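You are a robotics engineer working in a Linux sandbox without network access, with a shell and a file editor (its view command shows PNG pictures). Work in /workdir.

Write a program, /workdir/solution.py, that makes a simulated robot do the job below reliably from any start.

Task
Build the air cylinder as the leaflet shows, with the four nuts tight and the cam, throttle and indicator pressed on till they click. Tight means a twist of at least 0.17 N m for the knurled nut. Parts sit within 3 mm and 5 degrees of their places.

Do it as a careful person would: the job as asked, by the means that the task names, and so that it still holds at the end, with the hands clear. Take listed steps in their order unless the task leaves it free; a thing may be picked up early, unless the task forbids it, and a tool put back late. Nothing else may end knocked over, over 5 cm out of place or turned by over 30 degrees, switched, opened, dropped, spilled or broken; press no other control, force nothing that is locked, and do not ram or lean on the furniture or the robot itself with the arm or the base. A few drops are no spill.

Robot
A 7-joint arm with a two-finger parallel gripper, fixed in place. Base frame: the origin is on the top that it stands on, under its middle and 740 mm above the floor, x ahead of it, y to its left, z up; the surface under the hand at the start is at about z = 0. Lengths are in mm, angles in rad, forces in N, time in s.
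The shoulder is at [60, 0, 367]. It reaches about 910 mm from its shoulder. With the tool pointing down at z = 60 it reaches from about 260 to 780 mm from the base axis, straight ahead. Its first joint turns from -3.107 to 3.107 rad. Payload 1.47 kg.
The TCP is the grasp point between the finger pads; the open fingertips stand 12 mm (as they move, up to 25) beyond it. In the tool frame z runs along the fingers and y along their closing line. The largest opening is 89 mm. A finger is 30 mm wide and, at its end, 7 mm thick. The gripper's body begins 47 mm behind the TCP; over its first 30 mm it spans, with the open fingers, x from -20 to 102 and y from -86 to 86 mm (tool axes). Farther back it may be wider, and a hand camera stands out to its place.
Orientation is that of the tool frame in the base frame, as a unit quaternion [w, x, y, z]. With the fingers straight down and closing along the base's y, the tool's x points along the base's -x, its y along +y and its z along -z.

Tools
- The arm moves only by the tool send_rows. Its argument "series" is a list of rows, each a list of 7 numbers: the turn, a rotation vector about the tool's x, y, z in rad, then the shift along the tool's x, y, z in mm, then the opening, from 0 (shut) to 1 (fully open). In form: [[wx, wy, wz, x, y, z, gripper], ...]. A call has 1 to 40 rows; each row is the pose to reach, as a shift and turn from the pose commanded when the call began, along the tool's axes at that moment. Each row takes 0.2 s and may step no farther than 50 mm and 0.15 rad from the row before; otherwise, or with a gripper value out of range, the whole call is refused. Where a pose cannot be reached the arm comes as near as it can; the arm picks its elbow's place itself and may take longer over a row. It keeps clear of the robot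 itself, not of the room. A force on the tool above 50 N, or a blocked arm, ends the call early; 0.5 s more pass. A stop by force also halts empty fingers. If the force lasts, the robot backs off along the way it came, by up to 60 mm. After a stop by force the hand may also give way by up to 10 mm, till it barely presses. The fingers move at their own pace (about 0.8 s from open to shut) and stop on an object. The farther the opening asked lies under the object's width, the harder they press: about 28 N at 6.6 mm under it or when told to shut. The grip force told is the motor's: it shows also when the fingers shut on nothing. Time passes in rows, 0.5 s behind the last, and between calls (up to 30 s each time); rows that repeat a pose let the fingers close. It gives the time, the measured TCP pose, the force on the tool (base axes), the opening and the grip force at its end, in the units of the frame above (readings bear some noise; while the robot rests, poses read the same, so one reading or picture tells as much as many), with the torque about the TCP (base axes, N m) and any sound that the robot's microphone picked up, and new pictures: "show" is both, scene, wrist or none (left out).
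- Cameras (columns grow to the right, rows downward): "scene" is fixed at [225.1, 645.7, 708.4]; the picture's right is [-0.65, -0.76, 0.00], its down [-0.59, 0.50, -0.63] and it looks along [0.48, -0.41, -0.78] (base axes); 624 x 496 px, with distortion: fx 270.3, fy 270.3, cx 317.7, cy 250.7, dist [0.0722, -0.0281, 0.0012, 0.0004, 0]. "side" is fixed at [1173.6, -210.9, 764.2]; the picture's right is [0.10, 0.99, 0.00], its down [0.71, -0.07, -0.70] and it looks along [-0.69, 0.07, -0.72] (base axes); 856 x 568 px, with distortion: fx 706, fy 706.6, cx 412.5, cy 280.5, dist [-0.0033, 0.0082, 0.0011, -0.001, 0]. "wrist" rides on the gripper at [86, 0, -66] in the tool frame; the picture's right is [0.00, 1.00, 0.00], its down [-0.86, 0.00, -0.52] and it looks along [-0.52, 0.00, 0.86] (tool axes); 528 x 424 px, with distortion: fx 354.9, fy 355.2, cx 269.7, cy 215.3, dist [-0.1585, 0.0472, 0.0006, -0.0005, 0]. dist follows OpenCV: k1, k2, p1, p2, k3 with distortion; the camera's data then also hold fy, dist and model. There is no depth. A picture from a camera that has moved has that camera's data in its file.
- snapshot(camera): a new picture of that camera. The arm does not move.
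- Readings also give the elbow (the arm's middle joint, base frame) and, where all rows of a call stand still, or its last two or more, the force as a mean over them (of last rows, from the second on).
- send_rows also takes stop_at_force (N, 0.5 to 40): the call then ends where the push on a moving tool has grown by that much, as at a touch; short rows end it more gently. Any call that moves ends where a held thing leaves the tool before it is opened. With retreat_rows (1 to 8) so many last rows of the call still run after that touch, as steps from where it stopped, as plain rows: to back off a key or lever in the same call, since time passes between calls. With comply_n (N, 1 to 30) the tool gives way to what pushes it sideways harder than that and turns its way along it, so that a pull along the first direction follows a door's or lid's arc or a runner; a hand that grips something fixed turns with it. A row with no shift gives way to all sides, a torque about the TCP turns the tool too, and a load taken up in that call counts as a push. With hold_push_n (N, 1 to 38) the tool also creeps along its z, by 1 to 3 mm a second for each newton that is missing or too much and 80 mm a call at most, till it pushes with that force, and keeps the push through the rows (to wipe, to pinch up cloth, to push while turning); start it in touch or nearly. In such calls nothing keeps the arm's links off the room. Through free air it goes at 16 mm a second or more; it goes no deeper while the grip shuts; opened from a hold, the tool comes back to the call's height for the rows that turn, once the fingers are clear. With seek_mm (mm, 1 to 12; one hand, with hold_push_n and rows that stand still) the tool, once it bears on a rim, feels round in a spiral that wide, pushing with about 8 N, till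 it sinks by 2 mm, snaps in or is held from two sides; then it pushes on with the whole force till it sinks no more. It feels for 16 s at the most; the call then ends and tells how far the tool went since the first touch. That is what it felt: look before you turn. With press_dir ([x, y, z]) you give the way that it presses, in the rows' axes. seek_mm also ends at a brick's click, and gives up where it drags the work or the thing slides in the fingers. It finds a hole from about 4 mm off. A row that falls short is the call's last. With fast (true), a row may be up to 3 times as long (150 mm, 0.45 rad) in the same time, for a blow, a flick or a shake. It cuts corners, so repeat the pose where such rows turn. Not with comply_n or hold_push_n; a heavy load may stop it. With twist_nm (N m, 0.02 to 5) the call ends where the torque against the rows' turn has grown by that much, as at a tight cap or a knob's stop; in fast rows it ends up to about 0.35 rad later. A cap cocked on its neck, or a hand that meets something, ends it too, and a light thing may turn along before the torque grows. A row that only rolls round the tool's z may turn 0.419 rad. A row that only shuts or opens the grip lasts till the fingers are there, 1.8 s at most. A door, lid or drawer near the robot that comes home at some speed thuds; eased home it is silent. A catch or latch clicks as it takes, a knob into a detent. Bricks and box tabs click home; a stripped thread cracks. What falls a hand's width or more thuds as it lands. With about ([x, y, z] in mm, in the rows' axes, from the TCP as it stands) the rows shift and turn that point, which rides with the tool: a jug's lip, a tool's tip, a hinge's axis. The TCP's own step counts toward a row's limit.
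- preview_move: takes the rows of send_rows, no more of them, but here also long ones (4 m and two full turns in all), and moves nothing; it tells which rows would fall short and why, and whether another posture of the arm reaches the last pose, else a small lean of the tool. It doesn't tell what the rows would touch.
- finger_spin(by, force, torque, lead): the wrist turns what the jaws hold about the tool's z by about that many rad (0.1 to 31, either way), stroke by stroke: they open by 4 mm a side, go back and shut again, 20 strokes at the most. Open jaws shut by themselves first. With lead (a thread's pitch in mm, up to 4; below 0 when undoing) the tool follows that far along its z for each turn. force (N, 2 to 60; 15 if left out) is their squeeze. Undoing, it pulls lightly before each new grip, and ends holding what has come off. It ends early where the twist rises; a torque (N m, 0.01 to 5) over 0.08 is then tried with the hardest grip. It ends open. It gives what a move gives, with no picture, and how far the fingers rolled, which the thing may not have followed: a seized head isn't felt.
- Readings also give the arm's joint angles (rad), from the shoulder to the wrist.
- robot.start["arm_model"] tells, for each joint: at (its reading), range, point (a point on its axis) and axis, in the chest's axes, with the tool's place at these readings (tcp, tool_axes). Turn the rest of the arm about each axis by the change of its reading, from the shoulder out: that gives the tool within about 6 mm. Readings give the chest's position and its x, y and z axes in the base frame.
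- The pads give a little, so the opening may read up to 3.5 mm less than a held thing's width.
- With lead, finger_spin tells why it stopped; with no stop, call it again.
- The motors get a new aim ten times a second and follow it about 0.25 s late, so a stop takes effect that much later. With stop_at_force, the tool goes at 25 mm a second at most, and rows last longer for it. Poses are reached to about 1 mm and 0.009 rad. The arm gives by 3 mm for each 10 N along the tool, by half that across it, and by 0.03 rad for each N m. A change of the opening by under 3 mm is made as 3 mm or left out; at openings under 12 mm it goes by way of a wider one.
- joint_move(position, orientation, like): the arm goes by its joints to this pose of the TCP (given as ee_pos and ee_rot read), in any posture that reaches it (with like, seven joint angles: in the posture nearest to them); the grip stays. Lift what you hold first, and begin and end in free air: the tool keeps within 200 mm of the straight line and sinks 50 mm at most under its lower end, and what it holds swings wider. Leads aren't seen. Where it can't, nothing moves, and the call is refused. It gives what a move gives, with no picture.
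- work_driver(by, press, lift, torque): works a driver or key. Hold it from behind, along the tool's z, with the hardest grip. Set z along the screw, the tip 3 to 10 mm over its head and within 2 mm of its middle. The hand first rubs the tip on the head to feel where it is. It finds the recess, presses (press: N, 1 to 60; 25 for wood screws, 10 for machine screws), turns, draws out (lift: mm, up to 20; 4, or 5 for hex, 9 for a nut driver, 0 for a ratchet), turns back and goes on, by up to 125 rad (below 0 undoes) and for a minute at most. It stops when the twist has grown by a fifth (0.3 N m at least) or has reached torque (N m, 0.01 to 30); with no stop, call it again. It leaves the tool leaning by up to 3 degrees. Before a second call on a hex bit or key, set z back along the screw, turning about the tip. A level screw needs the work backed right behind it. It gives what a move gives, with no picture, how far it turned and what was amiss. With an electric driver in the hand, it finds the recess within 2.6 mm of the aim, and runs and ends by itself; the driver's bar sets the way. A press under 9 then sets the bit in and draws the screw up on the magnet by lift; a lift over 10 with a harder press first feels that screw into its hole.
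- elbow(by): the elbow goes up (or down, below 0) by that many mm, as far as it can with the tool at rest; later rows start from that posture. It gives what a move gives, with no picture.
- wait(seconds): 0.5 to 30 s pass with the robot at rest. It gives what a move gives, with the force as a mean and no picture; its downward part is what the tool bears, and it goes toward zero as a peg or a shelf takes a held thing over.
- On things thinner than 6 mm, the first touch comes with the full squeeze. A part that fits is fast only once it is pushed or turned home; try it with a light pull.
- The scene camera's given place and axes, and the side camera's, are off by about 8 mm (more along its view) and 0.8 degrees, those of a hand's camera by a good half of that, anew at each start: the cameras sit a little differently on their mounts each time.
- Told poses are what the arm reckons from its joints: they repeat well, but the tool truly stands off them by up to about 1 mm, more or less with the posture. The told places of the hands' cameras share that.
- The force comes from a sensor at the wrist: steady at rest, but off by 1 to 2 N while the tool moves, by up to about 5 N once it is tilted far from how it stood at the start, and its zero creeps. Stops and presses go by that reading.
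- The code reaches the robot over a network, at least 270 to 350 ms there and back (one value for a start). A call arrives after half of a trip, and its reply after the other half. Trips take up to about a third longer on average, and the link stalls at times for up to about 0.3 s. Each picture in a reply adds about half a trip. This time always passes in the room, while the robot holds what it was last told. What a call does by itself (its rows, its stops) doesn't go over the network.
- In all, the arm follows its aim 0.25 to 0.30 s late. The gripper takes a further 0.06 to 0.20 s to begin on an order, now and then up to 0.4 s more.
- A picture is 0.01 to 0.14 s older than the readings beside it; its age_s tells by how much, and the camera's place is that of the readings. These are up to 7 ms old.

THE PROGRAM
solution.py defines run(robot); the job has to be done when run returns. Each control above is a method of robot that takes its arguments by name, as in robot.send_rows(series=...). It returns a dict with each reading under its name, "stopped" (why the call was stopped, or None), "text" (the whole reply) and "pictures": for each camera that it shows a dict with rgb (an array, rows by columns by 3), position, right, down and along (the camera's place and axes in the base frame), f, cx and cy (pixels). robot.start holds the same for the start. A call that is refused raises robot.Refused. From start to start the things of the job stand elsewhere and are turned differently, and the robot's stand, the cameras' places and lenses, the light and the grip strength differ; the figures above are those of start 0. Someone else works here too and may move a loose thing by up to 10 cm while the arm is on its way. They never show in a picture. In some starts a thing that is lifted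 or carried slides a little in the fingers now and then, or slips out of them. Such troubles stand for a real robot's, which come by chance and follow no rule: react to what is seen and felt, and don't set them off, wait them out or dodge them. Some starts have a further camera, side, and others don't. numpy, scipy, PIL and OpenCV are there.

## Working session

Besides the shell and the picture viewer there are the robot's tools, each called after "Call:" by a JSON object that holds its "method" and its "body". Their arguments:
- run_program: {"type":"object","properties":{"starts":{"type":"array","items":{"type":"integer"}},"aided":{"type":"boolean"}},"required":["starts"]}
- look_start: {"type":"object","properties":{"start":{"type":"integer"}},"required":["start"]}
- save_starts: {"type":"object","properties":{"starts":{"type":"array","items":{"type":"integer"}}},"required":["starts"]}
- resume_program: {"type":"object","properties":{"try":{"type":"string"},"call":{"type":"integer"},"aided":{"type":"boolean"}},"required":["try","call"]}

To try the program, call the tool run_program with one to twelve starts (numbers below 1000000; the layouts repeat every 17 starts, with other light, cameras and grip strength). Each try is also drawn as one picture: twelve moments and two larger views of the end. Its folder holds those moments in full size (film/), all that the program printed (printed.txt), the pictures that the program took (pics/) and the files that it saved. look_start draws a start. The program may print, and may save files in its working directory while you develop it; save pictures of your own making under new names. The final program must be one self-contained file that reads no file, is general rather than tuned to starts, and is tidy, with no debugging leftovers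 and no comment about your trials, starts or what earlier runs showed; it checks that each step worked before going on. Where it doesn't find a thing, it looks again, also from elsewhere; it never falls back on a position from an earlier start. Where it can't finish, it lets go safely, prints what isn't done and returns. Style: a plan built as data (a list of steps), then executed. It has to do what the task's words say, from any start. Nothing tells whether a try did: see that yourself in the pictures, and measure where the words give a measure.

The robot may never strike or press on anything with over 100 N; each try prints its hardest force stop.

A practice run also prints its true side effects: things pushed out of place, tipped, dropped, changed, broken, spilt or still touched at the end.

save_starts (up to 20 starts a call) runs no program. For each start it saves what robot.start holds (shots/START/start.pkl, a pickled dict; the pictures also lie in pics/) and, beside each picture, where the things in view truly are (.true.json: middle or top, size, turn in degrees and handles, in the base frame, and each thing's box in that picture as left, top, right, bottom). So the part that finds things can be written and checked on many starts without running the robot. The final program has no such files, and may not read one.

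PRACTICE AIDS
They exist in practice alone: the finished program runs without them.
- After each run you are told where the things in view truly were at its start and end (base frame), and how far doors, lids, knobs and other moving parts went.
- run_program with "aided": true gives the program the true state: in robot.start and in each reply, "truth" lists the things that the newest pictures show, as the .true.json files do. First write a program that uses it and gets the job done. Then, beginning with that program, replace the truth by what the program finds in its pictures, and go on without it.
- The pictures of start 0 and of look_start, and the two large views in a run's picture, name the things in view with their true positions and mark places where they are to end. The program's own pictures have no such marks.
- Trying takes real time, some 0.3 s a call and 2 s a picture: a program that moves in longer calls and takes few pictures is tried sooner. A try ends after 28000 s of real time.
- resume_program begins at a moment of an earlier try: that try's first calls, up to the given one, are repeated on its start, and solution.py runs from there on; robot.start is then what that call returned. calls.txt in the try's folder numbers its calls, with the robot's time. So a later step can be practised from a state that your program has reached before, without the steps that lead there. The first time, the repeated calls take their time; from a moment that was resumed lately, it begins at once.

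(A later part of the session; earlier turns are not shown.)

```bash
cd /workdir && cat src/p5_arm.py src/p6_plan.py
```

```text
# ---------------------------------------------------------------- the arm

class Trouble(Exception):
    """A step did not go as it should."""


class Kinematics:
    """Foretells the arm's posture; like the arm itself, it turns the joints as little as it can."""

    LINK = np.vstack([circle(0, 0, -58 * math.cos(a), 58 * math.sin(a), 10) for a in (0.3, 0.9, QUARTER)])
    ELBOW = circle(0, 0, 0, 105, 20)

    def __init__(self, start):
        model, chest = start["arm_model"], np.array(start["chest position"])
        self.zero, self.limits = np.array(model["at"]), np.array(model["range"]) + (0.07, -0.07)
        self.limits[3, 0] = 0.45  # short of a straight elbow
        self.points = np.array(model["point"]) + chest
        self.axes = np.array([unit(axis) for axis in model["axis"]])
        self.tool = frame(model["tcp"] + chest, squared_up(model["tool_axes"]))
        self.shoulder = self.points[1] * (1, 1, 0)

    def forward(self, joints):
        """The tool's pose, and a point and the axis of each joint."""
        turn, shift, points, axes = np.eye(3), np.zeros(3), [], []
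        for point, axis, angle in zip(self.points, self.axes, joints - self.zero):
            points.append(turn @ point + shift)
            axes.append(turn @ axis)
            turn = turn @ cv2.Rodrigues(axis * angle)[0]
            shift = points[-1] - turn @ point
        return frame(shift, turn) @ self.tool, np.array(points), np.array(axes)

    def solve(self, pose, joints=None):
        """Joint angles for a pose, near the given ones or with the elbow up; None if out of reach."""
        if joints is None:
            swing = heading(apply(pose, -247 * UP) - self.shoulder)
            joints = np.array([swing, 0.3, 0, 1.7, 0, 1.2, wrap(swing - yaw_and_pitch(pose)[0])])
        for _ in range(25):
            joints = np.clip(joints, *self.limits.T)
            tool, points, axes = self.forward(joints)
            miss = np.r_[pose[:3, 3] - tool[:3, 3], 300 * cv2.Rodrigues(pose[:3, :3] @ tool[:3, :3].T)[0][:, 0]]
            if np.abs(miss).max() < 0.3:
                return joints
            slopes = np.c_[np.cross(axes, tool[:3, 3] - points), 300 * axes].T
            step = slopes.T @ np.linalg.solve(slopes @ slopes.T + 20 * np.eye(6), miss)
            joints = joints + step * min(1, 0.5 / np.abs(step).max())
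        return None

    def forearm(self, joints):
        """Points round the elbow and on the underside of the forearm and the wrist."""
        _, points, axes = self.forward(joints)
        middles = [points[5] - axes[4] * back for back in range(0, 300, 40)] + [points[6] - axes[6] * 97]
        return np.vstack([points[3] + self.ELBOW, *(middle + self.LINK for middle in middles)])

    def polar(self, pose):
        """A hand pose as radius, azimuth, height, yaw from the azimuth, and pitch."""
        yaw, pitch = yaw_and_pitch(pose)
        azimuth = heading(pose[:3, 3] - self.shoulder)
        return np.array([apart(pose[:3, 3], self.shoulder), azimuth, pose[2, 3], wrap(yaw - azimuth), pitch])

    def from_polar(self, polar):
        radius, azimuth, height, roll, pitch = polar
        return hand_pose(self.shoulder + radius * toward(azimuth) + height * UP, azimuth + roll, pitch)


class Arm:
    """Moves to poses in the base frame, and keeps the latest readings."""

    def __init__(self, robot):
        self.robot = robot
        self.kinematics = Kinematics(robot.start)
        self.camera = Camera()
        self.clicks = 0
        self.opening = MAX_GAP
        self.read(robot.start)
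        self.aim = self.pose    # the pose that the arm was last told

    def read(self, reply):
        w, x, y, z = reply["ee_rot"]
        self.pose = frame(reply["ee_pos"], Rotation.from_quat([x, y, z, w]).as_matrix())
        self.joints = np.array(reply["joint angles"])
        self.force = np.array(reply["force"])
        self.gap = reply["finger_gap"]
        self.stopped = reply["stopped"] or ""
        self.clicks += any(sound in (reply.get("heard") or "") for sound in ("snap", "click"))

    def command(self, control, **arguments):
        try:
            self.read(control(**arguments))
        except self.robot.Refused as refusal:
            raise Trouble(f"a move was refused: {refusal}") from refusal

    def row(self, pose):
        step = inverse(self.aim) @ pose
        return [*rotvec(step).tolist(), *step[:3, 3].tolist(), self.opening / MAX_GAP]

    def follow(self, poses, opening=None, **options):
        """Pass through poses, one a row. True if nothing stopped the arm."""
        if opening is not None:
            self.opening = min(opening, MAX_GAP)
        for first in range(0, len(poses), 40):
            some = poses[first:first + 40]
            self.command(self.robot.send_rows, series=[self.row(pose) for pose in some], **options)
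            aim = frame(some[-1][:3, 3], rotvec(some[-1]))
            miss = inverse(aim) @ self.pose
            if self.stopped or np.linalg.norm(miss[:3, 3]) > 8 or np.linalg.norm(rotvec(miss)) > 0.08:
                self.aim = self.pose
                return False
            self.aim = blend(aim, self.pose, 0.3) if np.linalg.norm(self.force) < 2.5 else aim
        return True

    def go(self, pose, step=30.0, rest=0, **options):
        """Go straight to a pose."""
        way = inverse(self.aim) @ pose
        count = math.ceil(max(np.linalg.norm(way[:3, 3]) / step, np.linalg.norm(rotvec(way)) / 0.12, 1))
        return self.follow([blend(self.aim, pose, k / count) for k in range(1, count + 1)] + [pose] * rest, **options)

    def roll(self, angle, step=0.4, **options):
        """Turn about the tool's own axis; a positive angle drives a right-hand thread in."""
        angles = np.linspace(0, angle, math.ceil(abs(angle) / step) + 1)
        return self.follow([self.aim @ planar(0, 0, a) for a in angles], **options)

    def jaws(self, opening):
        self.follow([self.aim] * 2, opening)

    def seek(self, width, force):
        """Feel round for the hole under the held part, and push the part down into it."""
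        self.command(self.robot.send_rows, series=[self.row(self.aim)] * 5, seek_mm=width, hold_push_n=force,
                     press_dir=(-self.aim[2, :3]).tolist())
        self.aim = self.pose

    def twist_home(self, torque):
        """Turn what the jaws hold with the hardest grip, and open them. True if it bore the torque."""
        self.command(self.robot.finger_spin, by=1.0, force=28, torque=torque)
        self.aim, self.opening = self.pose, self.gap
        return "torque asked" in self.stopped

    def unfold(self, pose):
        """Take up the plainest posture, at a pose nearby. The hand needs free air all round."""
        x, y, z, w = Rotation.from_matrix(pose[:3, :3]).as_quat().tolist()
        try:
            self.command(self.robot.joint_move, position=pose[:3, 3].tolist(), orientation=[w, x, y, z],
                         like=self.kinematics.solve(pose).tolist())
        except Trouble:
            note("REFUSED joint_move", self.joints)  # DEV
            self.command(self.robot.elbow, by=300)
        self.aim = self.pose

    def look(self):
        return self.camera.view(self.robot.snapshot(camera="wrist")["pictures"]["wrist"], self.pose[:3, 3], self.gap)


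# ---------------------------------------------------------------- planning moves

PAD_DEPTH = 12          # how far behind the fingertips a part is held, where there is room
SPARE_OPENING = 16
MAX_ROLL = 2.85         # of the hand's yaw from its azimuth
MAX_DROP = 3.5          # from which a part may be let go where the fingers meet the table first
TOPPLE = 0.3            # how far a part that stood on its head may be left to tip onto its side
MAX_DEAD_ENDS = 60      # resting poses that are tried and lead nowhere
PITCHES = np.radians(np.arange(-45, 91, 7.5))


@dataclass(frozen=True)
class Ease:
    """The least bends that a posture may have."""
    elbow: float
    wrist: float            # well below zero the wrist has flipped over


EASY, STRETCHED, STRAINED = EASES = Ease(0.75, -0.55), Ease(0.52, -0.55), Ease(0.52, -2)


@dataclass(frozen=True)
class Move:
    """One handling of a part: the hand comes down to entry, takes the part at pick and lets it go at place."""
    pick: np.ndarray
    entry: np.ndarray
    width: float
    opening: float
    held: np.ndarray        # the part's pose in the tool's frame
    place: np.ndarray = None
    final: bool = False

    def points(self, kind):
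        """Points on the hand and on the part in it."""
        return np.vstack([hand_points(self.width), apply(self.held, kind.shape.corners)])


def way_in(pick, points):
    """The pose from which the hand gets to pick past the stand's plate, or None."""
    low, high = (PLATE.boxes[0] + (-5, 5)).T
    for back in (0, 25, 50):
        entry = pick @ frame((0, 0, -back))
        way = [blend(pick, entry, k / 4) for k in range(4)] + [raised(entry, rise) for rise in range(0, 110, 12)]
        swept = np.vstack([apply(pose, points) for pose in way])
        if not ((swept > low) & (swept < high)).all(1).any():
            return entry
    return None


def centred(held):
    """A part's pose in the tool's frame once the jaws have lined it up between them."""
    station = held[:3, 3] + held[:3, 2] * ((18 * UP - held[:3, 3]) @ held[:3, 2])
    axis = unit(held[:3, 2] * (1, 0, 1))
    foot = station * (1, 0, 1) - axis * ((station - held[:3, 3]) @ held[:3, 2])
    return frame(foot, np.column_stack([np.cross((0, 1, 0), axis), (0, 1, 0), axis]))


def placing(held, foot, yaw, lean=0.0):
    """The hand's pose that brings the held part's foot to a place, its axis leaning towards yaw."""
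    hand = hand_pose((0, 0, 0), yaw, wrap(math.atan2(held[0, 2], -held[2, 2]) - lean))
    return shifted(hand, foot - (hand @ held)[:3, 3])


class Planner:
    """Finds grasps, places and routes that the arm can reach without touching anything."""

    def __init__(self, arm, table):
        self.arm, self.table, self.kinematics = arm, table, arm.kinematics
        self.ease = EASY

    def posture(self, pose, terrain, joints=None, ease=None):
        """The joint angles at a pose, if it is in reach with the forearm clear."""
        joints = self.kinematics.solve(pose, joints)
        if joints is None or abs(joints[4]) > 2.3 or joints[5] < (ease or self.ease).wrist:
            return None
        return joints if terrain.depth(self.kinematics.forearm(joints)) < -5 else None

    def at_ease(self, plan, lack):
        """What a way of planning gives at the greatest ease at which it gives anything."""
        for ease in EASES:
            self.ease = ease
            found = plan()
            self.ease = EASY
            if found is not None:
                note("ease", ease) if ease is not EASY else None  # DEV
                return found
        raise Trouble(f"there is {lack}")

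    def reachable(self, pose, terrain):
        """Whether the hand can come down to a pose from above."""
        low = self.posture(pose, terrain) if abs(self.kinematics.polar(pose)[3]) < MAX_ROLL else None
        high = None if low is None else self.posture(raised(pose, 80), terrain, low)
        return high is not None and min(low[3], high[3]) > self.ease.elbow

    def trace(self, poses, joints, terrain, ease):
        """The joint angles after passing through poses, or None if the arm cannot follow them."""
        for pose in poses:
            before, joints = joints, self.posture(pose, terrain, joints, ease)
            if joints is None or np.abs(joints - before).max() > 0.7:
                return None
        return joints

    def course(self, stations, points, floor, step, terrain):
        """Poses that swing from station to station, no higher than it takes to clear the terrain."""
        def spaced(knots, length, angle):
            r, azimuth, z, roll, pitch = np.diff(knots, axis=0).T
            way = np.sqrt(r ** 2 + z ** 2 + (azimuth * np.maximum(knots[1:, 0], knots[:-1, 0])) ** 2)
            ends = np.r_[0, np.cumsum(np.maximum(way / length, np.hypot(azimuth + roll, pitch) / angle) + 1e-6)]
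            at = np.linspace(0, ends[-1], math.ceil(ends[-1]) + 1)
            return np.column_stack([np.interp(at, ends, column) for column in knots.T])

        knots = [stations[0]]
        for a, b in itertools.pairwise(stations):
            leg = spaced(np.array([a, b]) * (1, 1, 0, 1, 1), 15, 0.08)
            leg[-1, 2] = b[2]
            knots.extend(leg[1:])
        knots = np.array(knots)
        heights = []
        for knot in knots:
            there = apply(self.kinematics.from_polar(knot), points)
            heights.append(knot[2] + max(terrain.depth(there) + 15, floor - there[:, 2].min(), 0))
        far = np.abs(np.subtract.outer(range(len(knots)), range(len(knots))))
        knots[:, 2] = np.max(np.array(heights) - 25 * np.maximum(far - 1, 0), axis=1)
        return [self.kinematics.from_polar(knot) for knot in spaced(np.vstack([stations[0], knots]), step, 0.13)[1:]]

    def route(self, start, joints, goal, points, carried=None, eases=(EASY, STRAINED)):
        """Poses from start to goal or to above it, and the joint angles at the end, or None if these are in doubt."""
        terrain = Terrain(self.table.solids(without=carried), 18)
        floor, step = (25, 18) if carried else (145, 40)
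        first, last = self.kinematics.polar(start), self.kinematics.polar(goal)
        out, back = (np.array([np.clip(r, 450, 560), azimuth, max(z, 260), roll, 0])
                     for r, azimuth, z, roll, _ in (first, last))
        for ease, between in itertools.product(eases, ([], [out], [back], [out, back])):
            poses = self.course([first, *between, last], points, floor, step, terrain)
            end = self.trace(poses, joints, terrain, ease)
            if end is not None:
                break
        return poses, end

    def viewpoint(self, target, distance, roll, pitch):
        """A route to where the camera looks at a point, as near this distance, roll and pitch as can be."""
        terrain = Terrain(self.table.solids(), 18)
        azimuth = heading(target - self.kinematics.shoulder)
        options = itertools.product((1, 1.35, 1.7), np.linspace(-2.7, 2.7, 19), (-0.25, 0, 0.2, 0.4, 0.6, 0.85))
        for far, turn, lean in sorted(options, key=lambda one: 7 * one[0] + abs(one[1] - roll) + 3 * abs(one[2] - pitch)):
            hand = hand_pose((0, 0, 0), azimuth + turn, lean)
            pose = shifted(hand, target - apply(hand @ TOLD_MOUNT, UP * distance * far))
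            if terrain.depth(apply(pose, EMPTY_HAND)) < -15 and self.reachable(pose, terrain):
                poses, end = self.route(self.arm.aim, self.arm.joints, pose, EMPTY_HAND)
                if end is not None:
                    return poses
        return None

    def utmost_roll(self, wanted):
        """How near to a roll the hand can turn on the spot, before a joint's end or the room stops the arm."""
        terrain, joints = Terrain(self.table.fixtures, 15), self.arm.joints
        radius, azimuth, height, reached, pitch = self.kinematics.polar(self.arm.aim)
        for roll in np.linspace(reached, wanted, 25)[1:]:
            pose = self.kinematics.from_polar((radius, azimuth, height, roll, pitch))
            joints = self.posture(pose, terrain, joints, STRAINED)
            if joints is None or terrain.depth(apply(pose, EMPTY_HAND)) > 0:
                break
            reached = roll
        return reached

    def pressing(self, top):
        """The pose at which the tips of the shut fingers stand on a point of the assembly."""
        terrain = Terrain(self.table.solids(), 4)
        azimuth = heading(top - self.kinematics.shoulder)
        hands = [hand_pose((0, 0, 0), azimuth + roll, pitch)
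                 for pitch in (0, -0.12, 0.12) for roll in sorted(np.arange(-2.6, 2.7, 0.2), key=abs)]
        poses = [shifted(hand, top - apply(hand, UP * fingertips(0))) for hand in hands]
        poses = [pose for pose in poses if terrain.depth(apply(raised(pose, 4), hand_points(0))) < 0]
        return self.at_ease(lambda: next((pose for pose in poses if self.reachable(pose, terrain)), None), "no room to press")

    def arrival(self, start, joints, stops, points, carried=None):
        """The joint angles after a route and the way down through stops, or None if the arm cannot get there."""
        eases = [EASY, STRAINED] if self.ease is STRAINED else [EASY]
        poses, end = self.route(start, joints, raised(stops[0], 30), points, carried, eases)
        if end is None:
            return None
        down = [blend(poses[-1], stops[0], k / 4) for k in range(1, 4)] + stops
        return self.trace(down, end, Terrain(self.table.solids(without=carried, assembly=False), 5), self.ease)

    def grasp(self, part, grip, yaw, pitch, skew, terrain, depth=None):
        """The grasp with this attitude, as deep as the terrain allows or as deep as asked; None if there is no room."""
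        along = part.kind.height * abs(math.sin(skew))
        opening = min(round(grip.width + SPARE_OPENING + along), MAX_GAP)
        tip = fingertips(grip.width)
        hand = hand_pose((0, 0, 0), yaw + skew, pitch)
        corner = apply(hand, (-15 * np.clip(pitch / 0.3, -1, 1), 0, tip))
        inward = apply(hand, (0, 0, tip - (depth or PAD_DEPTH))) - corner
        station = apply(part.pose, UP * grip.station)
        for contact in [inward[2]] if depth else np.arange(inward[2], 4.5, -1.0):
            pick = shifted(hand, station - corner - inward * contact / inward[2])
            short = terrain.depth(apply(pick, hand_points(opening, grip.width))) + 1.5
            if short <= 0:
                entry = way_in(pick, hand_points(opening, grip.width))
                lined_up = frame(station) @ planar(0, 0, skew) @ frame(-station) @ part.pose
                return None if entry is None else Move(pick, entry, grip.width, opening, inverse(pick) @ lined_up)
            if contact - short < 4.5:
                break
        return None

    def attitudes(self, part, final):
        """The grips, yaws, pitches and skews that a part may be taken with, the plainest first."""
        azimuth, square = self.kinematics.polar(part.pose)[1], part.kind.shape.boxes.size
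        if part.lying:
            ways = [(heading(part.pose[:3, 2]) + turn, skew) for turn in (0, math.pi)
                    for skew in ([0] if final or square else [0, 0.3, -0.3, 0.6, -0.6])]
        elif square:
            ways = [(heading(part.pose[:3, 0]) + k * QUARTER, 0) for k in range(4)]
        else:
            ways = [(azimuth + roll, 0) for roll in np.linspace(-2.7, 2.7, 19)]
        best_pitch, options = 1.0 if part.lying and final else 0.0, []
        for (rank, grip), (yaw, skew), pitch in itertools.product(enumerate(part.kind.grips), ways, PITCHES):
            cost = abs(pitch - best_pitch) + 0.25 * abs(wrap(yaw - azimuth)) + 2 * abs(skew) + 0.4 * rank
            options.append((cost, grip, yaw, pitch, skew))
        return [option[1:] for option in sorted(options, key=lambda option: option[0])]

    def grasps(self, part, final, terrain):
        """The grasps of a part for which there is room, but for those that have failed."""
        for grip, yaw, pitch, skew in self.attitudes(part, final):
            if not final or part.kind.tips is None:
                move = self.grasp(part, grip, yaw, pitch, skew, terrain)
            elif not pitch and grip is part.kind.grips[0] and tilt_of(part.pose) < 0.2:
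                move = self.grasp(part, Grip(part.kind.tips + 5, grip.width), yaw, 0, 0, terrain, depth=5)
            else:
                continue
            if move and not any(alike(move.pick, pick) for pick in part.failed):
                yield move

    def seatings(self, part, move, step):
        """The poses from which the hand can set the held part in its place."""
        base = self.table.base
        foot = apply(base, (*step.at, step.release))
        if part.kind.tips is None:
            terrain = Terrain(self.table.solids(without=part), 2)
            yaws = heading(-base[:3, 1]) + np.array(sorted(np.arange(-12, 12) * math.pi / 12, key=abs))
        else:  # the upright hand passes between the rods
            terrain = Terrain(self.table.solids(without=part, assembly=False), 5)
            azimuth = self.kinematics.polar(base)[1]
            yaws = sorted(heading(base[:3, 0]) + np.arange(4) * QUARTER, key=lambda yaw: abs(wrap(yaw - azimuth)))
        for yaw in yaws:
            place = placing(move.held, foot, yaw)
            points = apply(place, hand_points(move.width + 8, move.width))
            if terrain.depth(points) < 0 and self.reachable(place, terrain):
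                yield place

    def free_spots(self, part):
        """Clear places well within reach, the nearest to the part and the base first."""
        terrain = Terrain(self.table.solids(without=part), 62)
        spots = np.array([self.kinematics.shoulder + radius * toward(azimuth)
                          for radius in range(380, 690, 30) for azimuth in np.arange(-1.5, 1.5, 0.06)])
        spots = [spot for spot in spots[terrain.height(spots) == 0] if self.table.inside(spot) > 75]
        chosen = []
        for spot in sorted(spots, key=lambda spot: apart(spot, part.middle) + 0.5 * apart(spot, self.table.base[:3, 3])):
            if all(apart(spot, other) > 55 for other in chosen):
                chosen.append(spot)
        return chosen[:10]

    def restings(self, part, move, tilt, spots):
        """The poses from which the hand can leave the held part on the table at a tilt."""
        points, ways = hand_points(move.opening, move.width), []
        toppling = [tilt + TOPPLE] if 0 < tilt < math.pi and part.upended else []
        for lean in {side * angle for angle in [tilt, *toppling] for side in (1, -1)}:
            hand = placing(move.held, part.kind.resting((0, 0, 0), 0, lean)[:3, 3], 0, lean)
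            drop = max(1.5 - apply(hand, points)[:, 2].min(), 0)
            if drop < MAX_DROP:
                ways.append(raised(hand, drop))
        terrain = Terrain(self.table.solids(without=part), 8) if ways else None
        for spot, roll, hand in itertools.product(spots, sorted(np.arange(-2.5, 2.6, 0.5), key=abs), ways):
            place = planar(*spot[:2], heading(spot - self.kinematics.shoulder) + roll) @ hand
            if terrain.depth(apply(place, points)) < -1 and self.reachable(place, terrain):
                yield place

    def moves(self, part, step, tilt):
        """For each grasp in reach, the poses that bring the part to its place or, given a tilt, to a free spot."""
        terrain, final = Terrain(self.table.solids(plate=False), 3), tilt is None
        spots, known = None if final else self.free_spots(part), {}
        for move in self.grasps(part, final, terrain):
            hold = tuple(move.held[[0, 2], 2:].round(1).ravel())
            if hold not in known:
                known[hold] = self.seatings(part, move, step) if final else self.restings(part, move, tilt, spots)
            known[hold], places, trial = itertools.tee(known[hold], 3)
            if (next(trial, None) is not None and self.reachable(move.entry, terrain)
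                    and self.posture(move.pick, terrain) is not None):
                yield replace(move, final=final), places

    def best_move(self, part, step, stages, start, joints):
        """A move to the earliest stage that can be reached and from which an earlier one can; None if there is none."""
        dead_ends = []

        def leads_on(pose, place, joints, earlier):
            if len(dead_ends) > MAX_DEAD_ENDS or any(alike(pose, other) for other in dead_ends):
                return False
            before, part.pose = part.pose, pose
            onward = self.best_move(part, step, earlier, place, joints)
            part.pose = before
            dead_ends.append(pose)
            return onward is not None

        for k, tilt in enumerate(stages):
            for move, places in itertools.islice(self.moves(part, step, tilt), 12):
                at_pick = self.arrival(start, joints, [move.entry, move.pick], EMPTY_HAND)
                for place in itertools.islice(places, 0 if at_pick is None else 40 if tilt else 5):
                    at_place = self.arrival(move.entry, at_pick, [place], move.points(part.kind), part)
                    if at_place is not None and (
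                            move.final or leads_on(rested(part.kind, place @ move.held), place, at_place, stages[:k])):
                        return replace(move, place=place)
        return None

    def next_move(self, part, step):
        """The best move towards a part's place: straight there, else stood upright or laid down to be taken anew."""
        lying = math.radians(min(part.kind.tilts, key=lambda tilt: abs(tilt - 90)))
        stages = [None] + [0.0] * (part.kind.tips is not None) + [lying] + [math.pi] * part.upended
        try:
            return self.at_ease(lambda: self.best_move(part, step, stages, self.arm.aim, self.arm.joints),
                                f"no way to take the {part.name}")
        except Trouble:
            part.failed.clear()
            part.lost = True
            raise
```

```bash
cd /workdir && cat src/p7_look.py
```

```text
# ---------------------------------------------------------------- looking

LOOKOUTS = [(420, 0, 480), (560, 0, 450), (340, 0, 560)]    # places of the hand for a look all round
SIDES = [(2.1, 0), (0.6, -0.25), (0, 0.4), (-0.6, -0.25), (-2.1, 0)]    # rolls and pitches for a look from all sides
PERCHES = (7.6, 27.8, 100, 114, 126)    # levels of the assembly on which a fallen part may lie
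SEEN_THROUGH = ("barrel", "spring")


class Lookout:
    """Takes the camera to where it has to look, and keeps what is known of the table true to the pictures."""

    def __init__(self, arm, table, planner):
        self.arm, self.table, self.planner = arm, table, planner

    def views_of(self, target, distance, attitudes):
        """Pictures of a point from those of the attitudes (roll, pitch) that the camera can get near to."""
        for roll, pitch in attitudes:
            route = self.planner.viewpoint(target, distance, roll, pitch)
            if route:
                if not self.arm.follow(route, MAX_GAP):
                    raise Trouble("the camera did not get to its viewpoint")
                yield self.arm.look()

    def survey(self):
        """Look all round, find what stands still, calibrate the camera on the base and take stock of the parts."""
        far = []
        for place in LOOKOUTS:
            self.arm.go(hand_pose(place, 0), 40)
            for yaw in np.linspace(-2.7, 2.7, 7):
                self.arm.go(hand_pose(place, yaw, -0.12), 40)
                far.append(self.arm.look())
            if self.find_fixtures(far):
                break
        else:
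            raise Trouble("the base and the leaflet are not to be seen")
        close = list(self.views_of(apply(self.table.base, (0, -15, 65)), 230, SIDES))
        self.calibrate(far, close)
        self.take_stock(far + close)

    def find_fixtures(self, views):
        """Find the table's edges, the leaflet, the wall and the base. True if all of them showed."""
        table, outline = self.table, find_outline(views)
        leaflet = None if outline is None else find_leaflet(views, outline)
        match, base = max((found for view in views for found in bases_in(view)), key=lambda one: one[0], default=(0, None))
        note("fixtures", match)  # DEV
        if leaflet is None or match < 0.45:
            return False
        table.outline, table.base = outline, flat(base)
        table.fixtures = [(PEDESTAL, np.eye(4)), (LEAFLET, leaflet), (WALL, wall_behind(leaflet, outline))]
        return True

    def calibrate(self, far, close):
        """Fit the camera's mount and the pose of the base to the pictures of the base from all sides."""
        camera, base = self.arm.camera, self.table.base
        sightings = [(view, inverse(view.pose) @ pose) for view in close for match, pose in bases_in(view, base)[:1] if match > 0.45]
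        if len(sightings) < 2:
            raise Trouble("the base is not where it seemed to be")
        marks = np.array([(0, 0, 30), (30, 30, 120), (-30, -30, 120), (30, -60, 40), (-50, 50, 0)])
        spread = np.array([5, 5, 8, 0.002, 0.002, 0.002, 20, 20, 0.1])

        def misses(x):
            mount, there = TOLD_MOUNT @ twist(x[:6]), apply(base @ planar(*x[6:]), marks)
            return np.r_[np.ravel([apply(view.tool @ mount @ seen, marks) - there for view, seen in sightings]), x / spread]

        def adopt(x):
            camera.mount, self.table.base = TOLD_MOUNT @ twist(x[:6]), base @ planar(*x[6:])
            return [(view, BASE, self.table.base) for view in far + close]

        found = fit(adopt, least_squares(misses, np.zeros(9), loss="soft_l1").x, spread, (5, 3, 2, 1.5))
        adopt(found.x)
        note("calib", len(sightings), found)  # DEV
        if found.match < 0.35:
            raise Trouble("the pictures of the base do not agree")

    def take_stock(self, views):
        """Find the loose things, and go looking for those that these pictures do not show."""
        table = self.table
        table.loose = []
        for name, kind in KINDS.items():
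            found = find(name, views, table.solids(), self.is_possible, kind.tilts[:1])
            note("stock", name, [(thing.middle.round(), np.round(thing.info, 2)) for thing in found[:kind.count + 1]])  # DEV
            table.loose += (found + [Thing(name, table.base, lost=True) for _ in range(kind.count)])[:kind.count]
        for thing in table.loose:
            if thing.lost:
                self.search(thing, views)

    def is_possible(self, thing):
        """Whether a thing could rest there: on the table, or on the assembly."""
        if apply(thing.pose, thing.kind.shape.corners)[:, 2].min() < 1:
            return self.table.inside(thing.middle) > 0
        return apart(thing.middle, apply(self.table.base, (0, -15, 0))) < 85

    def candidates(self, part, views, near=None):
        """The things of a part's kind that the pictures show, however they lie."""
        def fits(thing):
            return self.is_possible(thing) and (near is None or np.linalg.norm(thing.middle - near) < 60)

        perches = [level for level in PERCHES if level < part.middle[2] and apart(part.middle, self.table.base[:3, 3]) < 200]
        return find(part.name, views, self.table.solids(), fits, part.kind.tilts, [0, *perches])

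    def search(self, part, views=()):
        """Look for a lost part: in the given pictures, about where it last was, then all over the table."""
        last, examined = part.middle * (1, 1, 0), []
        grid = [np.array([x, y, 0]) for x in range(200, 900, 190) for y in range(-800, 900, 190)]
        grid = sorted((spot for spot in grid if self.table.inside(spot) > -30), key=lambda spot: apart(spot, last))
        tour = itertools.chain(views, self.views_of(last, 380, [(0, 0.4), (1.8, 0.2), (-1.8, 0.2)]),
                               *(self.views_of(spot, 420, [(roll, 0.3)]) for roll in (0, 2.4) for spot in grid))
        for view in tour:
            for guess in self.candidates(part, [view])[:2]:
                if sum(apart(guess.middle, spot) < 25 for spot in examined) < 2:
                    examined.append(guess.middle)
                    roll = 1.2 * (len(examined) % 2) - 0.6
                    close = list(self.views_of(guess.middle, 240, [(roll - 0.9, 0), (roll + 0.9, 0.2)]))
                    found = close and self.candidates(part, [*close, view], guess.middle)
                    note("examined", part.name, guess.middle, guess.info, [(one.middle, tilt_of(one.pose), one.info) for one in found])  # DEV
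                    if found:
                        part.pose, part.lost = found[0].pose, False
                        return

    def locate(self, name):
        """The loose part of a kind to be taken next: one that is lost, else the nearest to the base."""
        part = min((thing for thing in self.table.loose if thing.name == name),
                   key=lambda thing: (not thing.lost, apart(thing.middle, self.table.base[:3, 3])))
        if part.lost:
            self.search(part, [self.arm.look()])
        if part.lost:
            raise Trouble(f"the {name} is nowhere to be seen")
        return part

    def spot(self, part, spread):
        """Correct a part's pose from where the hand is now. False if the picture does not show it about there."""
        view = self.arm.look()
        pose, match = refine(part.kind, part.pose, [view], spread)
        level = round(apply(pose, part.kind.shape.corners)[:, 2].min())
        share = overlap(view, view.clear_of(self.table.solids(without=part), level), part.kind, pose)
        note("spot", part.name, pose[:3, 3] - part.pose[:3, 3], round(match, 2), share)  # DEV
        part.lost = match + (match if share is None else share) < MIN_MATCH + MIN_OVERLAP or match < MIN_MATCH / 2
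        if not part.lost:
            part.pose = pose
        return not part.lost

    def track_base(self, view, held=()):
        """Correct the pose of the base, which stands loose, from a close view. False if it is not about there."""
        base, built = self.table.base, self.table.built
        shown = [(BASE, np.eye(4))] + [(CAP, step.seat) for step in built if step.name == "cap"]
        found = fit(lambda x: [(view, shape, base @ planar(*x) @ pose) for shape, pose in shown],
                    (0, 0, 0), (1, 1, 0.003), (5, 3, 2, 1.5), [*self.table.assembly(base)[1:], *held])
        note("base", found)  # DEV
        if found.count > 60 and found.match > 0.35:
            self.table.base = base @ planar(*found.x)
        return found.count <= 60 or found.match > 0.25

    def refind_base(self):
        """Look at the base from farther off, and follow it to where it stands now."""
        table = self.table
        for view in self.views_of(apply(table.base, (0, -15, 50)), 330, SIDES[1:] + SIDES[:1]):
            sightings = bases_in(view, table.base, table.assembly(np.eye(4))[1:])
            note("refind", [(round(match, 2), (inverse(table.base) @ pose)[:3, 3]) for match, pose in sightings[:2]])  # DEV
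            if sightings and sightings[0][0] > 0.45:
                table.base = flat(sightings[0][1])
                self.track_base(view)
                return
        raise Trouble("the base is not to be seen")

    def track_held(self, view, kind, move):
        """The pose of the held part in the tool's frame, for it may have slid in the fingers."""
        there = view.tool @ move.held
        pivot = hand_pose(apply(view.tool, UP * (fingertips(move.width) - 6)), yaw_and_pitch(view.tool)[0])

        def slid(x):
            return pivot @ frame(x[:3], (0, x[3], 0)) @ inverse(pivot) @ there

        def fitted(drop, spread):
            return fit(lambda x: [(view, kind.shape, slid(x))], (0, 0, drop, 0), spread, (5, 3, 2, 1.5))

        still = fitted(0, (0.4, 0.5, 0.4, 0.015))
        moved = max((fitted(drop, (0.15, 0.5, 4, 0.05)) for drop in (0, 4, 8)), key=lambda one: one.match - 0.015 * abs(one.x[2]))
        shift = np.linalg.norm(view.outline(kind.shape, slid(moved.x)) - view.outline(kind.shape, there), axis=1).mean()
        note("held", still, moved, round(shift, 1))  # DEV
        if moved.match > max(still.match + 0.2, MIN_MATCH) and shift > 3.5:
            return inverse(view.tool) @ slid(moved.x)
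        return inverse(view.tool) @ slid(still.x * (0, still.match > MIN_MATCH, 0, 0))

    def is_seated(self, step, views, least, lifts=(0,)):
        """Whether the edges of a step's part show where it belongs, or by a lift above it, in one of the pictures."""
        shape = KINDS[step.name].shape
        others = [other for other in self.table.built if other.name not in SEEN_THROUGH and other is not step]
        for view in views:
            self.track_base(view)
            base = self.table.base
            hiding = [(BASE, base)] + [(KINDS[other.name].shape, base @ other.seat) for other in others]
            for lift in lifts:
                found = fit(lambda x: [(view, shape, shifted(base @ step.seat, x))], (0, 0, lift), (0.7, 0.7, 1.5), (3, 2, 1.5), hiding)
                note("seated", step.name, found)  # DEV
                if found.count > 20 and found.match > least:
                    return True
        return False

    def views_of_seat(self, step):
        return self.views_of(apply(self.table.base @ step.seat, UP * KINDS[step.name].height), 220, SIDES[1:4])
```

```bash
cd /workdir && cat src/p8_job.py; cat dev/h_rec.py dev/stub.py dev/x_drop.py dev/replay.py
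```

```text
# ---------------------------------------------------------------- the job

HOME = np.array([580, 0, 400])  # a place in free air
TRIES = 5               # of one step
HANDLINGS = 7           # how often a part is reached for in one try
NUT_TIPS = 124.5        # the height of the fingertips round a nut
NUT_OPENING = 26.5      # that lets the fingers swing past the cap's boss
NUT_SWING = 2.6         # of the hand, either way from its azimuth
NUT_STROKES, NUT_ROUNDS = 40, 4
NUT_GIVE = 0.35         # a nut that turns farther than this till it meets the cap was loose
SEATED = 0.13           # the twist at which a nut has met the cap
TIGHT = (0.25, 0.21)    # the twist aimed at, and the one that does where the pads slip first; 0.17 is asked for


class Job:
    """The actions that the plan is made of. Each checks its own outcome and raises Trouble if that is amiss."""

    def __init__(self, robot):
        self.arm = Arm(robot)
        self.table = Table()
        self.planner = Planner(self.arm, self.table)
        self.lookout = Lookout(self.arm, self.table, self.planner)
        self.part = self.move = None    # what the hand holds, and how

    # ---- moving

    def check(self, arrived=True):
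        """After a move: the held part is still there, and the arm got where it should."""
        if self.part and ("left the tool" in self.arm.stopped or self.arm.gap < self.move.width - 5):
            part, self.part = self.part, None
            part.pose, part.lost = self.arm.pose @ self.move.held, True
            raise Trouble(f"the {part.name} slipped out")
        if not arrived or "blocked" in self.arm.stopped:
            raise Trouble(f"the arm did not get there: {self.arm.stopped or 'it fell short'}")

    def travel(self, goal, opening=None):
        """Go to a pose, or as near above it as is clear of things."""
        points = self.move.points(self.part.kind) if self.part else EMPTY_HAND
        poses, _ = self.planner.route(self.arm.aim, self.arm.joints, goal, points, self.part)
        self.check(self.arm.follow(poses, opening))

    def feel(self, goal, force=5, step=5.0):
        """Go gently towards a pose. True if nothing was touched on the way."""
        free = self.arm.go(goal, step, rest=1, stop_at_force=force)
        self.check()
        return free

    def rise(self):
        """Lift the hand straight up till its fingers are above all that stands near."""
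        depth = Terrain(self.table.solids(), 10).depth(apply(self.arm.aim, EMPTY_HAND))
        self.arm.go(raised(self.arm.aim, np.clip(depth + 15, 20, 120)), 12)
        self.check(not self.arm.stopped)

    def settle(self):
        """Bring the arm from any posture to the middle of the table, with the camera outwards and the elbow up."""
        arm = self.arm
        _, azimuth, height, roll, _ = arm.kinematics.polar(arm.aim)
        roll = min((roll + k * math.tau for k in (-1, 0, 1)), key=lambda turn: abs(turn + arm.joints[6]))
        arm.go(raised(arm.aim, HOME[2] - height), opening=MAX_GAP)
        start = arm.aim[:3, 3]
        arm.follow([hand_pose(start + (HOME - start) * share, (azimuth + roll) * (1 - share))
                    for share in np.linspace(0, 1, 31)[1:]])
        arm.unfold(hand_pose(HOME, 0))

    def straighten(self):
        """Bring the elbow back up where it has drifted aside, as it does in the course of many moves."""
        arm, home = self.arm, hand_pose(HOME, 0)
        plain = arm.kinematics.solve(arm.aim)
        if plain is None or np.abs(plain - arm.joints).max() > 0.7:
            arm.follow(self.planner.route(arm.aim, arm.joints, home, EMPTY_HAND)[0])
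            self.check(not arm.stopped and arm.pose[2, 3] > HOME[2] - 120)
            arm.unfold(home)

    # ---- handling

    def take(self, part, move):
        """Pick a part up. False if that did not come off, so that it has to be looked at and planned anew."""
        arm, planned = self.arm, part.pose
        part.failed.append(move.pick)
        self.travel(raised(move.entry, 60), MAX_GAP)
        if not self.lookout.spot(part, 3.0):
            return False
        change = part.pose @ inverse(planned)
        if not alike(change @ move.pick, move.pick, 6, 0.15):
            part.failed.pop()
            return False
        move = replace(move, pick=change @ move.pick, entry=change @ move.entry)
        arm.jaws(move.opening)
        if self.feel(move.entry) and (alike(move.entry, move.pick) or self.feel(move.pick)) and self.lookout.spot(part, 2.0):
            held = centred(inverse(arm.pose) @ part.pose)
            arm.jaws(0)
            note("H", held[:3, 3], move.held[:3, 3], arm.gap)  # DEV
            if abs(arm.gap - move.width + 1) < 3.5:
                self.part, self.move = part, replace(move, held=held)
                if self.feel(raised(move.pick, 8), 12):
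                    self.check(arm.go(raised(move.entry, 22), 8))
                    self.move = replace(self.move, held=self.lookout.track_held(arm.look(), part.kind, self.move))
                    return True
                self.part = None
            arm.jaws(move.opening)
        note("not taken", arm.stopped, arm.gap)  # DEV
        part.lost = True
        arm.go(arm.aim @ inverse(move.pick) @ move.entry, 10)
        self.rise()
        return False

    def put_down(self, place):
        """Leave the held part on the table."""
        self.travel(raised(place, 20))
        if self.feel(raised(place, 5)):
            self.feel(raised(place, -2.5), 3, 1.5)
        part, self.part = self.part, None
        part.pose = rested(part.kind, self.arm.pose @ self.move.held)
        self.arm.jaws(self.move.opening)
        self.rise()

    def insert(self, step):
        """Lower the held part into its place, feeling round for the way in where it catches."""
        arm, table, lookout, kind = self.arm, self.table, self.lookout, self.part.kind
        yaw = yaw_and_pitch(self.move.place)[0] - heading(table.base[:3, 0])

        def at(height):
            return placing(self.move.held, apply(table.base, (*step.at, height)), heading(table.base[:3, 0]) + yaw)

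        def level():
            return (arm.pose @ self.move.held)[2, 3]

        def astray():
            return apart((arm.pose @ self.move.held)[:3, 3], apply(table.base, (*step.at, 0)))

        self.travel(at(step.entry + 20))
        for width in (3, 5, 6):
            self.feel(at(step.entry + 9))
            view = arm.look()
            self.move = replace(self.move, held=lookout.track_held(view, kind, self.move))
            if not lookout.track_base(view, [(kind.shape, view.tool @ self.move.held)]):
                raise Trouble("the base is not where it was")
            if self.feel(at(step.entry + 2.5), 5, 4):
                self.feel(at(step.release - 2), 3.5, 2)
            note("probe", apply(inverse(table.base), (arm.pose @ self.move.held)[:3, 3]), arm.force)  # DEV
            if level() > step.release + 1.8:
                self.feel(at(step.release - 2), 7, 1.2)
                note("push", apply(inverse(table.base), (arm.pose @ self.move.held)[:3, 3]), arm.force)  # DEV
            if level() > step.release + 1.8:
                arm.seek(width, 8)
                note("seek", apply(inverse(table.base), (arm.pose @ self.move.held)[:3, 3]), arm.force, arm.stopped)  # DEV
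                self.check()
            if level() < step.release + 1.8 and astray() < width + 1.5:
                return
            self.check(arm.go(raised(arm.aim, step.entry + 12 - level()), 5))
        raise Trouble(f"the {step.name} does not go in")

    def bring(self, step):
        """Take a step's part, by way of the table where one grasp does not do, and lower it into its place."""
        for _ in range(HANDLINGS):
            part = self.lookout.locate(step.name)
            self.straighten()
            move = self.planner.next_move(part, step)
            note("move", step.name, self.arm.kinematics.polar(move.pick), self.arm.kinematics.polar(move.place), move.final)  # DEV
            if not self.take(part, move):
                continue
            if move.final:
                self.insert(step)
                self.part = None
                self.table.build(part, step)
                return
            self.put_down(move.place)
        raise Trouble(f"the {step.name} cannot be taken up rightly")

    def let_go(self, spare):
        self.arm.jaws(self.arm.gap + spare)
        self.rise()

    def confirm(self, step):
        """See that a step's part sits in its place."""
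        views = itertools.chain([self.arm.look()], self.lookout.views_of_seat(step))
        if not self.lookout.is_seated(step, views, 0.36):
            self.table.unbuild(step)
            raise Trouble(f"the {step.name} is not in its place")

    # ---- nuts

    def round_nut(self, rod, roll):
        """The hand's pose round a nut that is on its rod."""
        middle = apply(self.table.base, (*rod, NUT_TIPS + fingertips(KINDS["nut"].grips[0].width)))
        return hand_pose(middle, heading(middle - self.arm.kinematics.shoulder) + roll)

    def reach_nut(self, rod):
        """Bring the open fingers round a nut, at the sides where there is most room. Gives the hand's roll."""
        outward = heading(apply(self.table.base, (*rod, 0)) - self.table.base[:3, 3])
        roll = (outward - self.arm.kinematics.polar(self.table.base)[1] + 0.5 + QUARTER) % math.pi - QUARTER
        self.travel(raised(self.round_nut(rod, roll), 25), NUT_OPENING + 6)
        self.lookout.track_base(self.arm.look())
        if not self.feel(self.round_nut(rod, roll)):
            raise Trouble("the hand does not get round the nut")
        return roll

    def run_down(self, rod, most, rolls, speed):
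        """Turn the nut between the fingers in strokes between two rolls of the hand, till it meets the cap.

        Tells how far it went, which is most at the most.
        """
        arm, turned = self.arm, 0.0
        for _ in range(NUT_STROKES):
            before = arm.kinematics.polar(arm.aim)[3]
            arm.jaws(0)
            if abs(arm.gap - KINDS["nut"].grips[0].width + 1) > 3.5:
                raise Trouble("there is no nut between the fingers")
            free = arm.roll(min(before - self.planner.utmost_roll(rolls[1]), most - turned), speed, twist_nm=SEATED)
            after = arm.kinematics.polar(arm.aim)[3]
            turned += before - after
            note("stroke", round(turned, 2), arm.force, arm.gap, arm.joints, arm.stopped[:40])  # DEV
            if "torque grew" in arm.stopped or turned > most - 0.1:
                return turned
            back = self.planner.utmost_roll(rolls[0])
            self.check(free and arm.roll(after - back, opening=NUT_OPENING))
            arm.go(self.round_nut(rod, back), 3)
        raise Trouble("the nut does not come down")

    def tighten_nut(self, rod):
        """Turn a nut till it bears the full twist. True if it does and was no longer loose."""
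        roll = self.reach_nut(rod)
        turned = self.run_down(rod, 12, (roll, roll - 1), 0.1)
        if turned > NUT_GIVE:
            self.arm.jaws(NUT_OPENING)
            self.arm.go(self.round_nut(rod, roll))
        tight = any(self.arm.twist_home(torque) for torque in TIGHT)
        note("twist", rod, turned, self.arm.stopped, self.arm.gap)  # DEV
        self.rise()
        return tight and turned < NUT_GIVE

    # ---- the actions of the plan

    def survey(self, step):
        self.settle()
        self.lookout.survey()

    def set_in(self, step):
        if step not in self.table.built:
            self.bring(step)
            self.let_go(12)
        self.confirm(step)

    def screw_on(self, step):
        if step in self.table.built:
            self.reach_nut(step.at)
        else:
            self.bring(step)
        self.run_down(step.at, step.turn, (NUT_SWING, -NUT_SWING), 0.4)
        self.let_go(5)
        self.confirm(step)

    def tighten(self, step):
        """Tighten the nuts crosswise, so that the cap stays level, till a further round finds them all tight."""
        self.straighten()
        for number in range(NUT_ROUNDS):
            held = [self.tighten_nut(rod) for rod in RODS]
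            if number and all(held):
                return
        raise Trouble("the nuts do not stay tight")

    def press_on(self, step):
        """Set a part in and press it home with the shut fingers, till it clicks."""
        arm = self.arm
        if step not in self.table.built:
            self.bring(step)
            self.let_go(12)
        self.confirm(step)
        touch = self.planner.pressing(apply(self.table.base @ step.seat, UP * KINDS[step.name].height))
        self.travel(raised(touch, 15), 0)
        if self.feel(raised(touch, -4), 4, 2):
            self.table.unbuild(step)
            raise Trouble(f"the {step.name} is not in its place")
        note("touch", arm.pose[2, 3] - touch[2, 3], arm.force)  # DEV
        for force in (28, 36):
            arm.go(raised(arm.aim, -22), 1, stop_at_force=force)
            note("pressed", arm.pose[2, 3] - touch[2, 3], arm.force, arm.clicks)  # DEV
            arm.go(raised(touch, 2), 3)
            if arm.clicks:
                break
        self.rise()
        if not arm.clicks:
            raise Trouble(f"the {step.name} does not click")
        self.confirm(step)

    def stand_back(self, step):
        """Move the hand clear, and see that the parts that show from outside are still in their places."""
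        views = list(self.lookout.views_of(apply(self.table.base, (0, -15, 100)), 280, SIDES[::2]))
        self.check(self.arm.go(raised(self.arm.aim, 40)))
        outside = [done for done in self.table.built if done.home > 90 or done.at in PORTS]
        missing = [done.name for done in outside if not self.lookout.is_seated(done, views, 0.3)]
        if missing:
            raise Trouble(f"not seen in place: {', '.join(missing)}")

    # ---- trouble

    def clear_hand(self):
        """Put back what the hand holds, and lift the hand clear."""
        if self.part:
            self.put_down(raised(self.move.entry, self.move.pick[2, 3] - self.move.entry[2, 3]))
        else:
            self.let_go(8)

    def recover(self, step):
        """Clear the hand, make sure of the base, and see whether a lost part has fallen into its place."""
        table = self.table
        self.clear_hand()
        if step.action is Job.survey:
            return
        self.straighten()
        self.lookout.refind_base()
        for part in table.loose:
            if part.lost and part.name == step.name and apart(part.middle, (table.base @ step.seat)[:3, 3]) < 30:
                if self.lookout.is_seated(step, self.lookout.views_of_seat(step), 0.5, (0, 3, 6)):
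                    table.build(part, step)
                    return

    def perform(self, step):
        """Do a step, trying again after trouble. Gives None once it is done, else what went wrong last."""
        trouble, self.arm.clicks = None, 0
        for _ in range(TRIES):
            try:
                if trouble:
                    self.recover(step)
                step.action(self, step)
                return None
            except Trouble as error:
                trouble = error
                note("TROUBLE", trouble)  # DEV
        return trouble


# ---------------------------------------------------------------- the plan

@dataclass(frozen=True)
class Step:
    """One thing to do. Places are in the frame of the base, and heights are those of the part's foot."""
    action: object
    name: str
    at: tuple = AXIS
    entry: float = 0        # where the part first meets the assembly
    release: float = 0      # where the hand has done lowering it
    home: float = 0
    turn: float = 0         # how far a nut is run down at the most
    needed: bool = True     # by the steps that follow

    @property
    def seat(self):
        return planar(*self.at, 0, self.home)

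    def __str__(self):
        return f"{self.action.__name__.replace('_', ' ')}: {self.name}"


PLAN = [
    Step(Job.survey, "table"),
    Step(Job.set_in, "barrel", AXIS, 35, 30, 30),
    Step(Job.set_in, "piston", AXIS, 100, 35, 35),
    Step(Job.set_in, "sleeve", AXIS, 163, 97, 51),
    Step(Job.set_in, "spring", AXIS, 163, 78, 51),
    Step(Job.set_in, "cap", AXIS, 163, 95, 95),
    # The first nut stops just short of the cap, which it would tip if it bore on it alone.
    Step(Job.screw_on, "nut", RODS[0], ROD_TOP, 120, 114, turn=35.5),
    *(Step(Job.screw_on, "nut", rod, ROD_TOP, 120, 114, turn=50) for rod in RODS[1:]),
    Step(Job.tighten, "nuts"),
    Step(Job.set_in, "bush", AXIS, 163, 116, 116),
    Step(Job.press_on, "cam", AXIS, 163, 154, 153, needed=False),
    Step(Job.press_on, "throttle", THROTTLE_PORT, PORT_TOP, 37, 32, needed=False),
    Step(Job.press_on, "indicator", INDICATOR_PORT, PORT_TOP, 37, 32, needed=False),
    Step(Job.stand_back, "cylinder"),
]


def run(robot):
    job, undone = Job(robot), list(PLAN)
    for step in PLAN:
        trouble = job.perform(step)
        note("DONE", str(step), trouble)  # DEV
        if trouble is None:
            undone.remove(step)
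            continue
        print(f"Gave up on '{step}': {trouble}.")
        for _ in range(2):
            with contextlib.suppress(Trouble):
                job.clear_hand()
        if step.needed:
            break
    print("Not done: " + "; ".join(map(str, undone)) if undone else "The air cylinder is built.")


# ---- development harness
import pickle as _pk, time as _tm, traceback as _tb
REPLAY = None
LIMIT_S, LIMIT_CALLS = 3000, 1200
class Watchdog(BaseException): pass
class Rec:
    def __init__(s, robot):
        s._r = robot; s.Refused = robot.Refused; s.start = robot.start; s.old = []; s.t0 = _tm.time(); s.n = 0; s.t = 0
        if REPLAY:
            old = _pk.load(open(f'/workdir/runs/{REPLAY[0]}/rec.pkl', 'rb')); k = 0
            for e in old:
                if isinstance(e[2], dict):
                    for p in e[2].get('pictures', {}).values():
                        if 'png' in p: p['rgb'] = cv2.imdecode(np.frombuffer(p['png'], np.uint8), 1)
                s.old.append(e)
                if len(s.old) > 1 and isinstance(e[2], dict): k += 1
                if k == REPLAY[1]: break
            s.start = s.old.pop(0)[2]
        s.log = [('start', {}, s.start)]
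    def __getattr__(s, name):
        def call(**kw):
            if _tm.time() - s.t0 > LIMIT_S or s.n > LIMIT_CALLS: raise Watchdog()
            if s.old:
                was, kw0, o = s.old.pop(0)
                assert was == name, f'replay differs at {s.n + 1}: {was} vs {name}'
                if isinstance(o, str):
                    s.log.append((name, kw0, o)); raise s.Refused(o)
                kw = kw0
            else:
                try: o = getattr(s._r, name)(**kw)
                except s.Refused as e:
                    s.log.append((name, kw, 'REFUSED ' + str(e))); raise
            s.n += 1; s.t = o.get('t', s.t); s.log.append((name, kw, o)); return o
        return call
    def save(s):
        for _, _, o in s.log:
            if isinstance(o, dict):
                for p in o.get('pictures', {}).values():
                    if not isinstance(p['rgb'], bytes): p['png'] = p.get('png') or cv2.imencode('.png', p['rgb'])[1].tobytes(); p['rgb'] = b''
        _pk.dump(s.log, open('rec.pkl', 'wb'))
np.set_printoptions(precision=2, suppress=True, linewidth=200)

ROBOT=None; NOTES=[]
def note(tag,*a):
    R=ROBOT; NOTES.append(f'[{R.n} t={R.t:.0f} rt={_tm.time()-R.t0:.0f} cpu={_tm.process_time()-R.c0:.0f}] '+' '.join(map(str,(tag,*a))))
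    if tag in('TROUBLE',): print(NOTES[-1][:160])
def tname(t): return t['name'].split()[-1]
def lasttruth():
    return next((e[2].get('truth',[]) for e in ROBOT.log[::-1] if isinstance(e[2],dict) and e[0]=='snapshot'),[])
_run=run
def run(robot):
    global ROBOT
    ROBOT=Rec(robot); ROBOT.c0=_tm.process_time()
    try: _run(ROBOT)
    except BaseException: _tb.print_exc(); NOTES.append(_tb.format_exc())
    open('notes.txt','w').write('\n'.join(NOTES)+'\n'); print(f'calls {ROBOT.n} t {ROBOT.t:.0f} rt {_tm.time()-ROBOT.t0:.0f}')
    ROBOT.save()
# practice only: lets parts go on the way, to exercise the recovery
LIMIT_S, LIMIT_CALLS = 3300, 1800
TRIES = 3
PLAN = [replace(s, turn=min(s.turn, 0), needed=s.name in ('table','barrel','piston','cap')) for s in PLAN if s.name not in ('nuts','cylinder')]
_rng = None; _dropped = set(); _cur = [None]
_travel = Job.travel
def travel(self, goal, opening=None):
    global _rng
    _rng = _rng or np.random.default_rng(int(abs(self.table.base[0, 3]) * 1000))
    if self.part and id(self.part) not in _dropped:
        _dropped.add(id(self.part)); NOTES.append('')
        if _rng.random() < (0.35 if self.part.name in ('barrel','piston','cap') else 1):
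            arm = self.arm; poses, _ = self.planner.route(arm.aim, arm.joints, goal, self.move.points(self.part.kind), self.part)
            k = int(_rng.integers(0, max(min(len(poses) - 3, 14), 1))); poses = poses[:k + 5]; rows = [arm.row(p) for p in poses]
            for r in rows[k:]: r[6] = min((self.move.width + 14) / MAX_GAP, 1)
            arm.command(arm.robot.send_rows, series=rows); arm.aim = arm.pose; arm.jaws(0)
            note('DROP', self.part.name, arm.pose[:3, 3], k, len(poses))
            arm.stopped = 'the held thing left the tool'; self.check()
    _travel(self, goal, opening)
Job.travel = travel
def screw_on(self, step):
    if step not in self.table.built: self.bring(step)
    self.run_down(step.at, 10, (NUT_SWING, -NUT_SWING), 0.4); self.let_go(5)
PLAN = [replace(s, action=screw_on, home=118) if s.name == 'nut' else s for s in PLAN]
_perform = Job.perform
def perform(self, step):
    trouble = _perform(self, step)
    if trouble and step.name in KINDS:
        part = min((t for t in self.table.loose if t.name == step.name), key=lambda t: id(t) not in _dropped, default=None)
        if part and part.lost: self.table.loose.remove(part)
        elif part: self.table.loose.remove(part); self.table.fixtures.append((part.kind.shape, part.pose))
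    return trouble
Job.perform = perform
"""Replay a recorded run with the program that made it; hooks may be set on the module before go()."""
import sys,glob,os,types,textwrap,re,time
sys.path.insert(0,'/workdir/dev')
from rv import load,pic,mont
import numpy as np
class End(BaseException): pass
class Fake:
    class Refused(Exception): pass
    def __init__(s,L,upto=None): s.L=L; s.start=L[0][2]; s.n=0; s.t=0; s.t0=time.time(); s.c0=0; s.upto=upto or len(L)-1; s.log=L
    def __getattr__(s,name):
        def call(**kw):
            if s.n>=s.upto: raise End()
            s.n+=1; was,kw0,o=s.L[s.n]; assert was==name,(s.n,was,name)
            if isinstance(o,str): raise s.Refused(o)
            if o.get('pictures'): o=dict(o,pictures={c:pic(o,c) for c in o['pictures']})
            if name=='snapshot': s.truth=o.get('truth')
            s.t=o.get('t',s.t); return o
        return call
def module(run):
    run=glob.glob(f'/workdir/runs/{run}*')[0].split('/')[-1]
    m=types.ModuleType('sol'); sys.modules['sol']=m; exec(compile(open(f'/workdir/runs/{run}/solution.py').read(),'sol','exec'),m.__dict__); m.RUN=run
    return m
def method(m,file,name):
    s=open('/workdir/src/'+file).read(); i=s.index(f'    def {name}('); j=re.search(r'\n(    def |    # -|\S)',s[i+10:]); d={}
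    exec(textwrap.dedent(s[i:i+10+j.start()] if j else s[i:]),m.__dict__,d); return d[name]
def go(m,upto=None):
    m.ROBOT=Fake(load(m.RUN),upto)
    try: m._run(m.ROBOT)
    except End: pass
```

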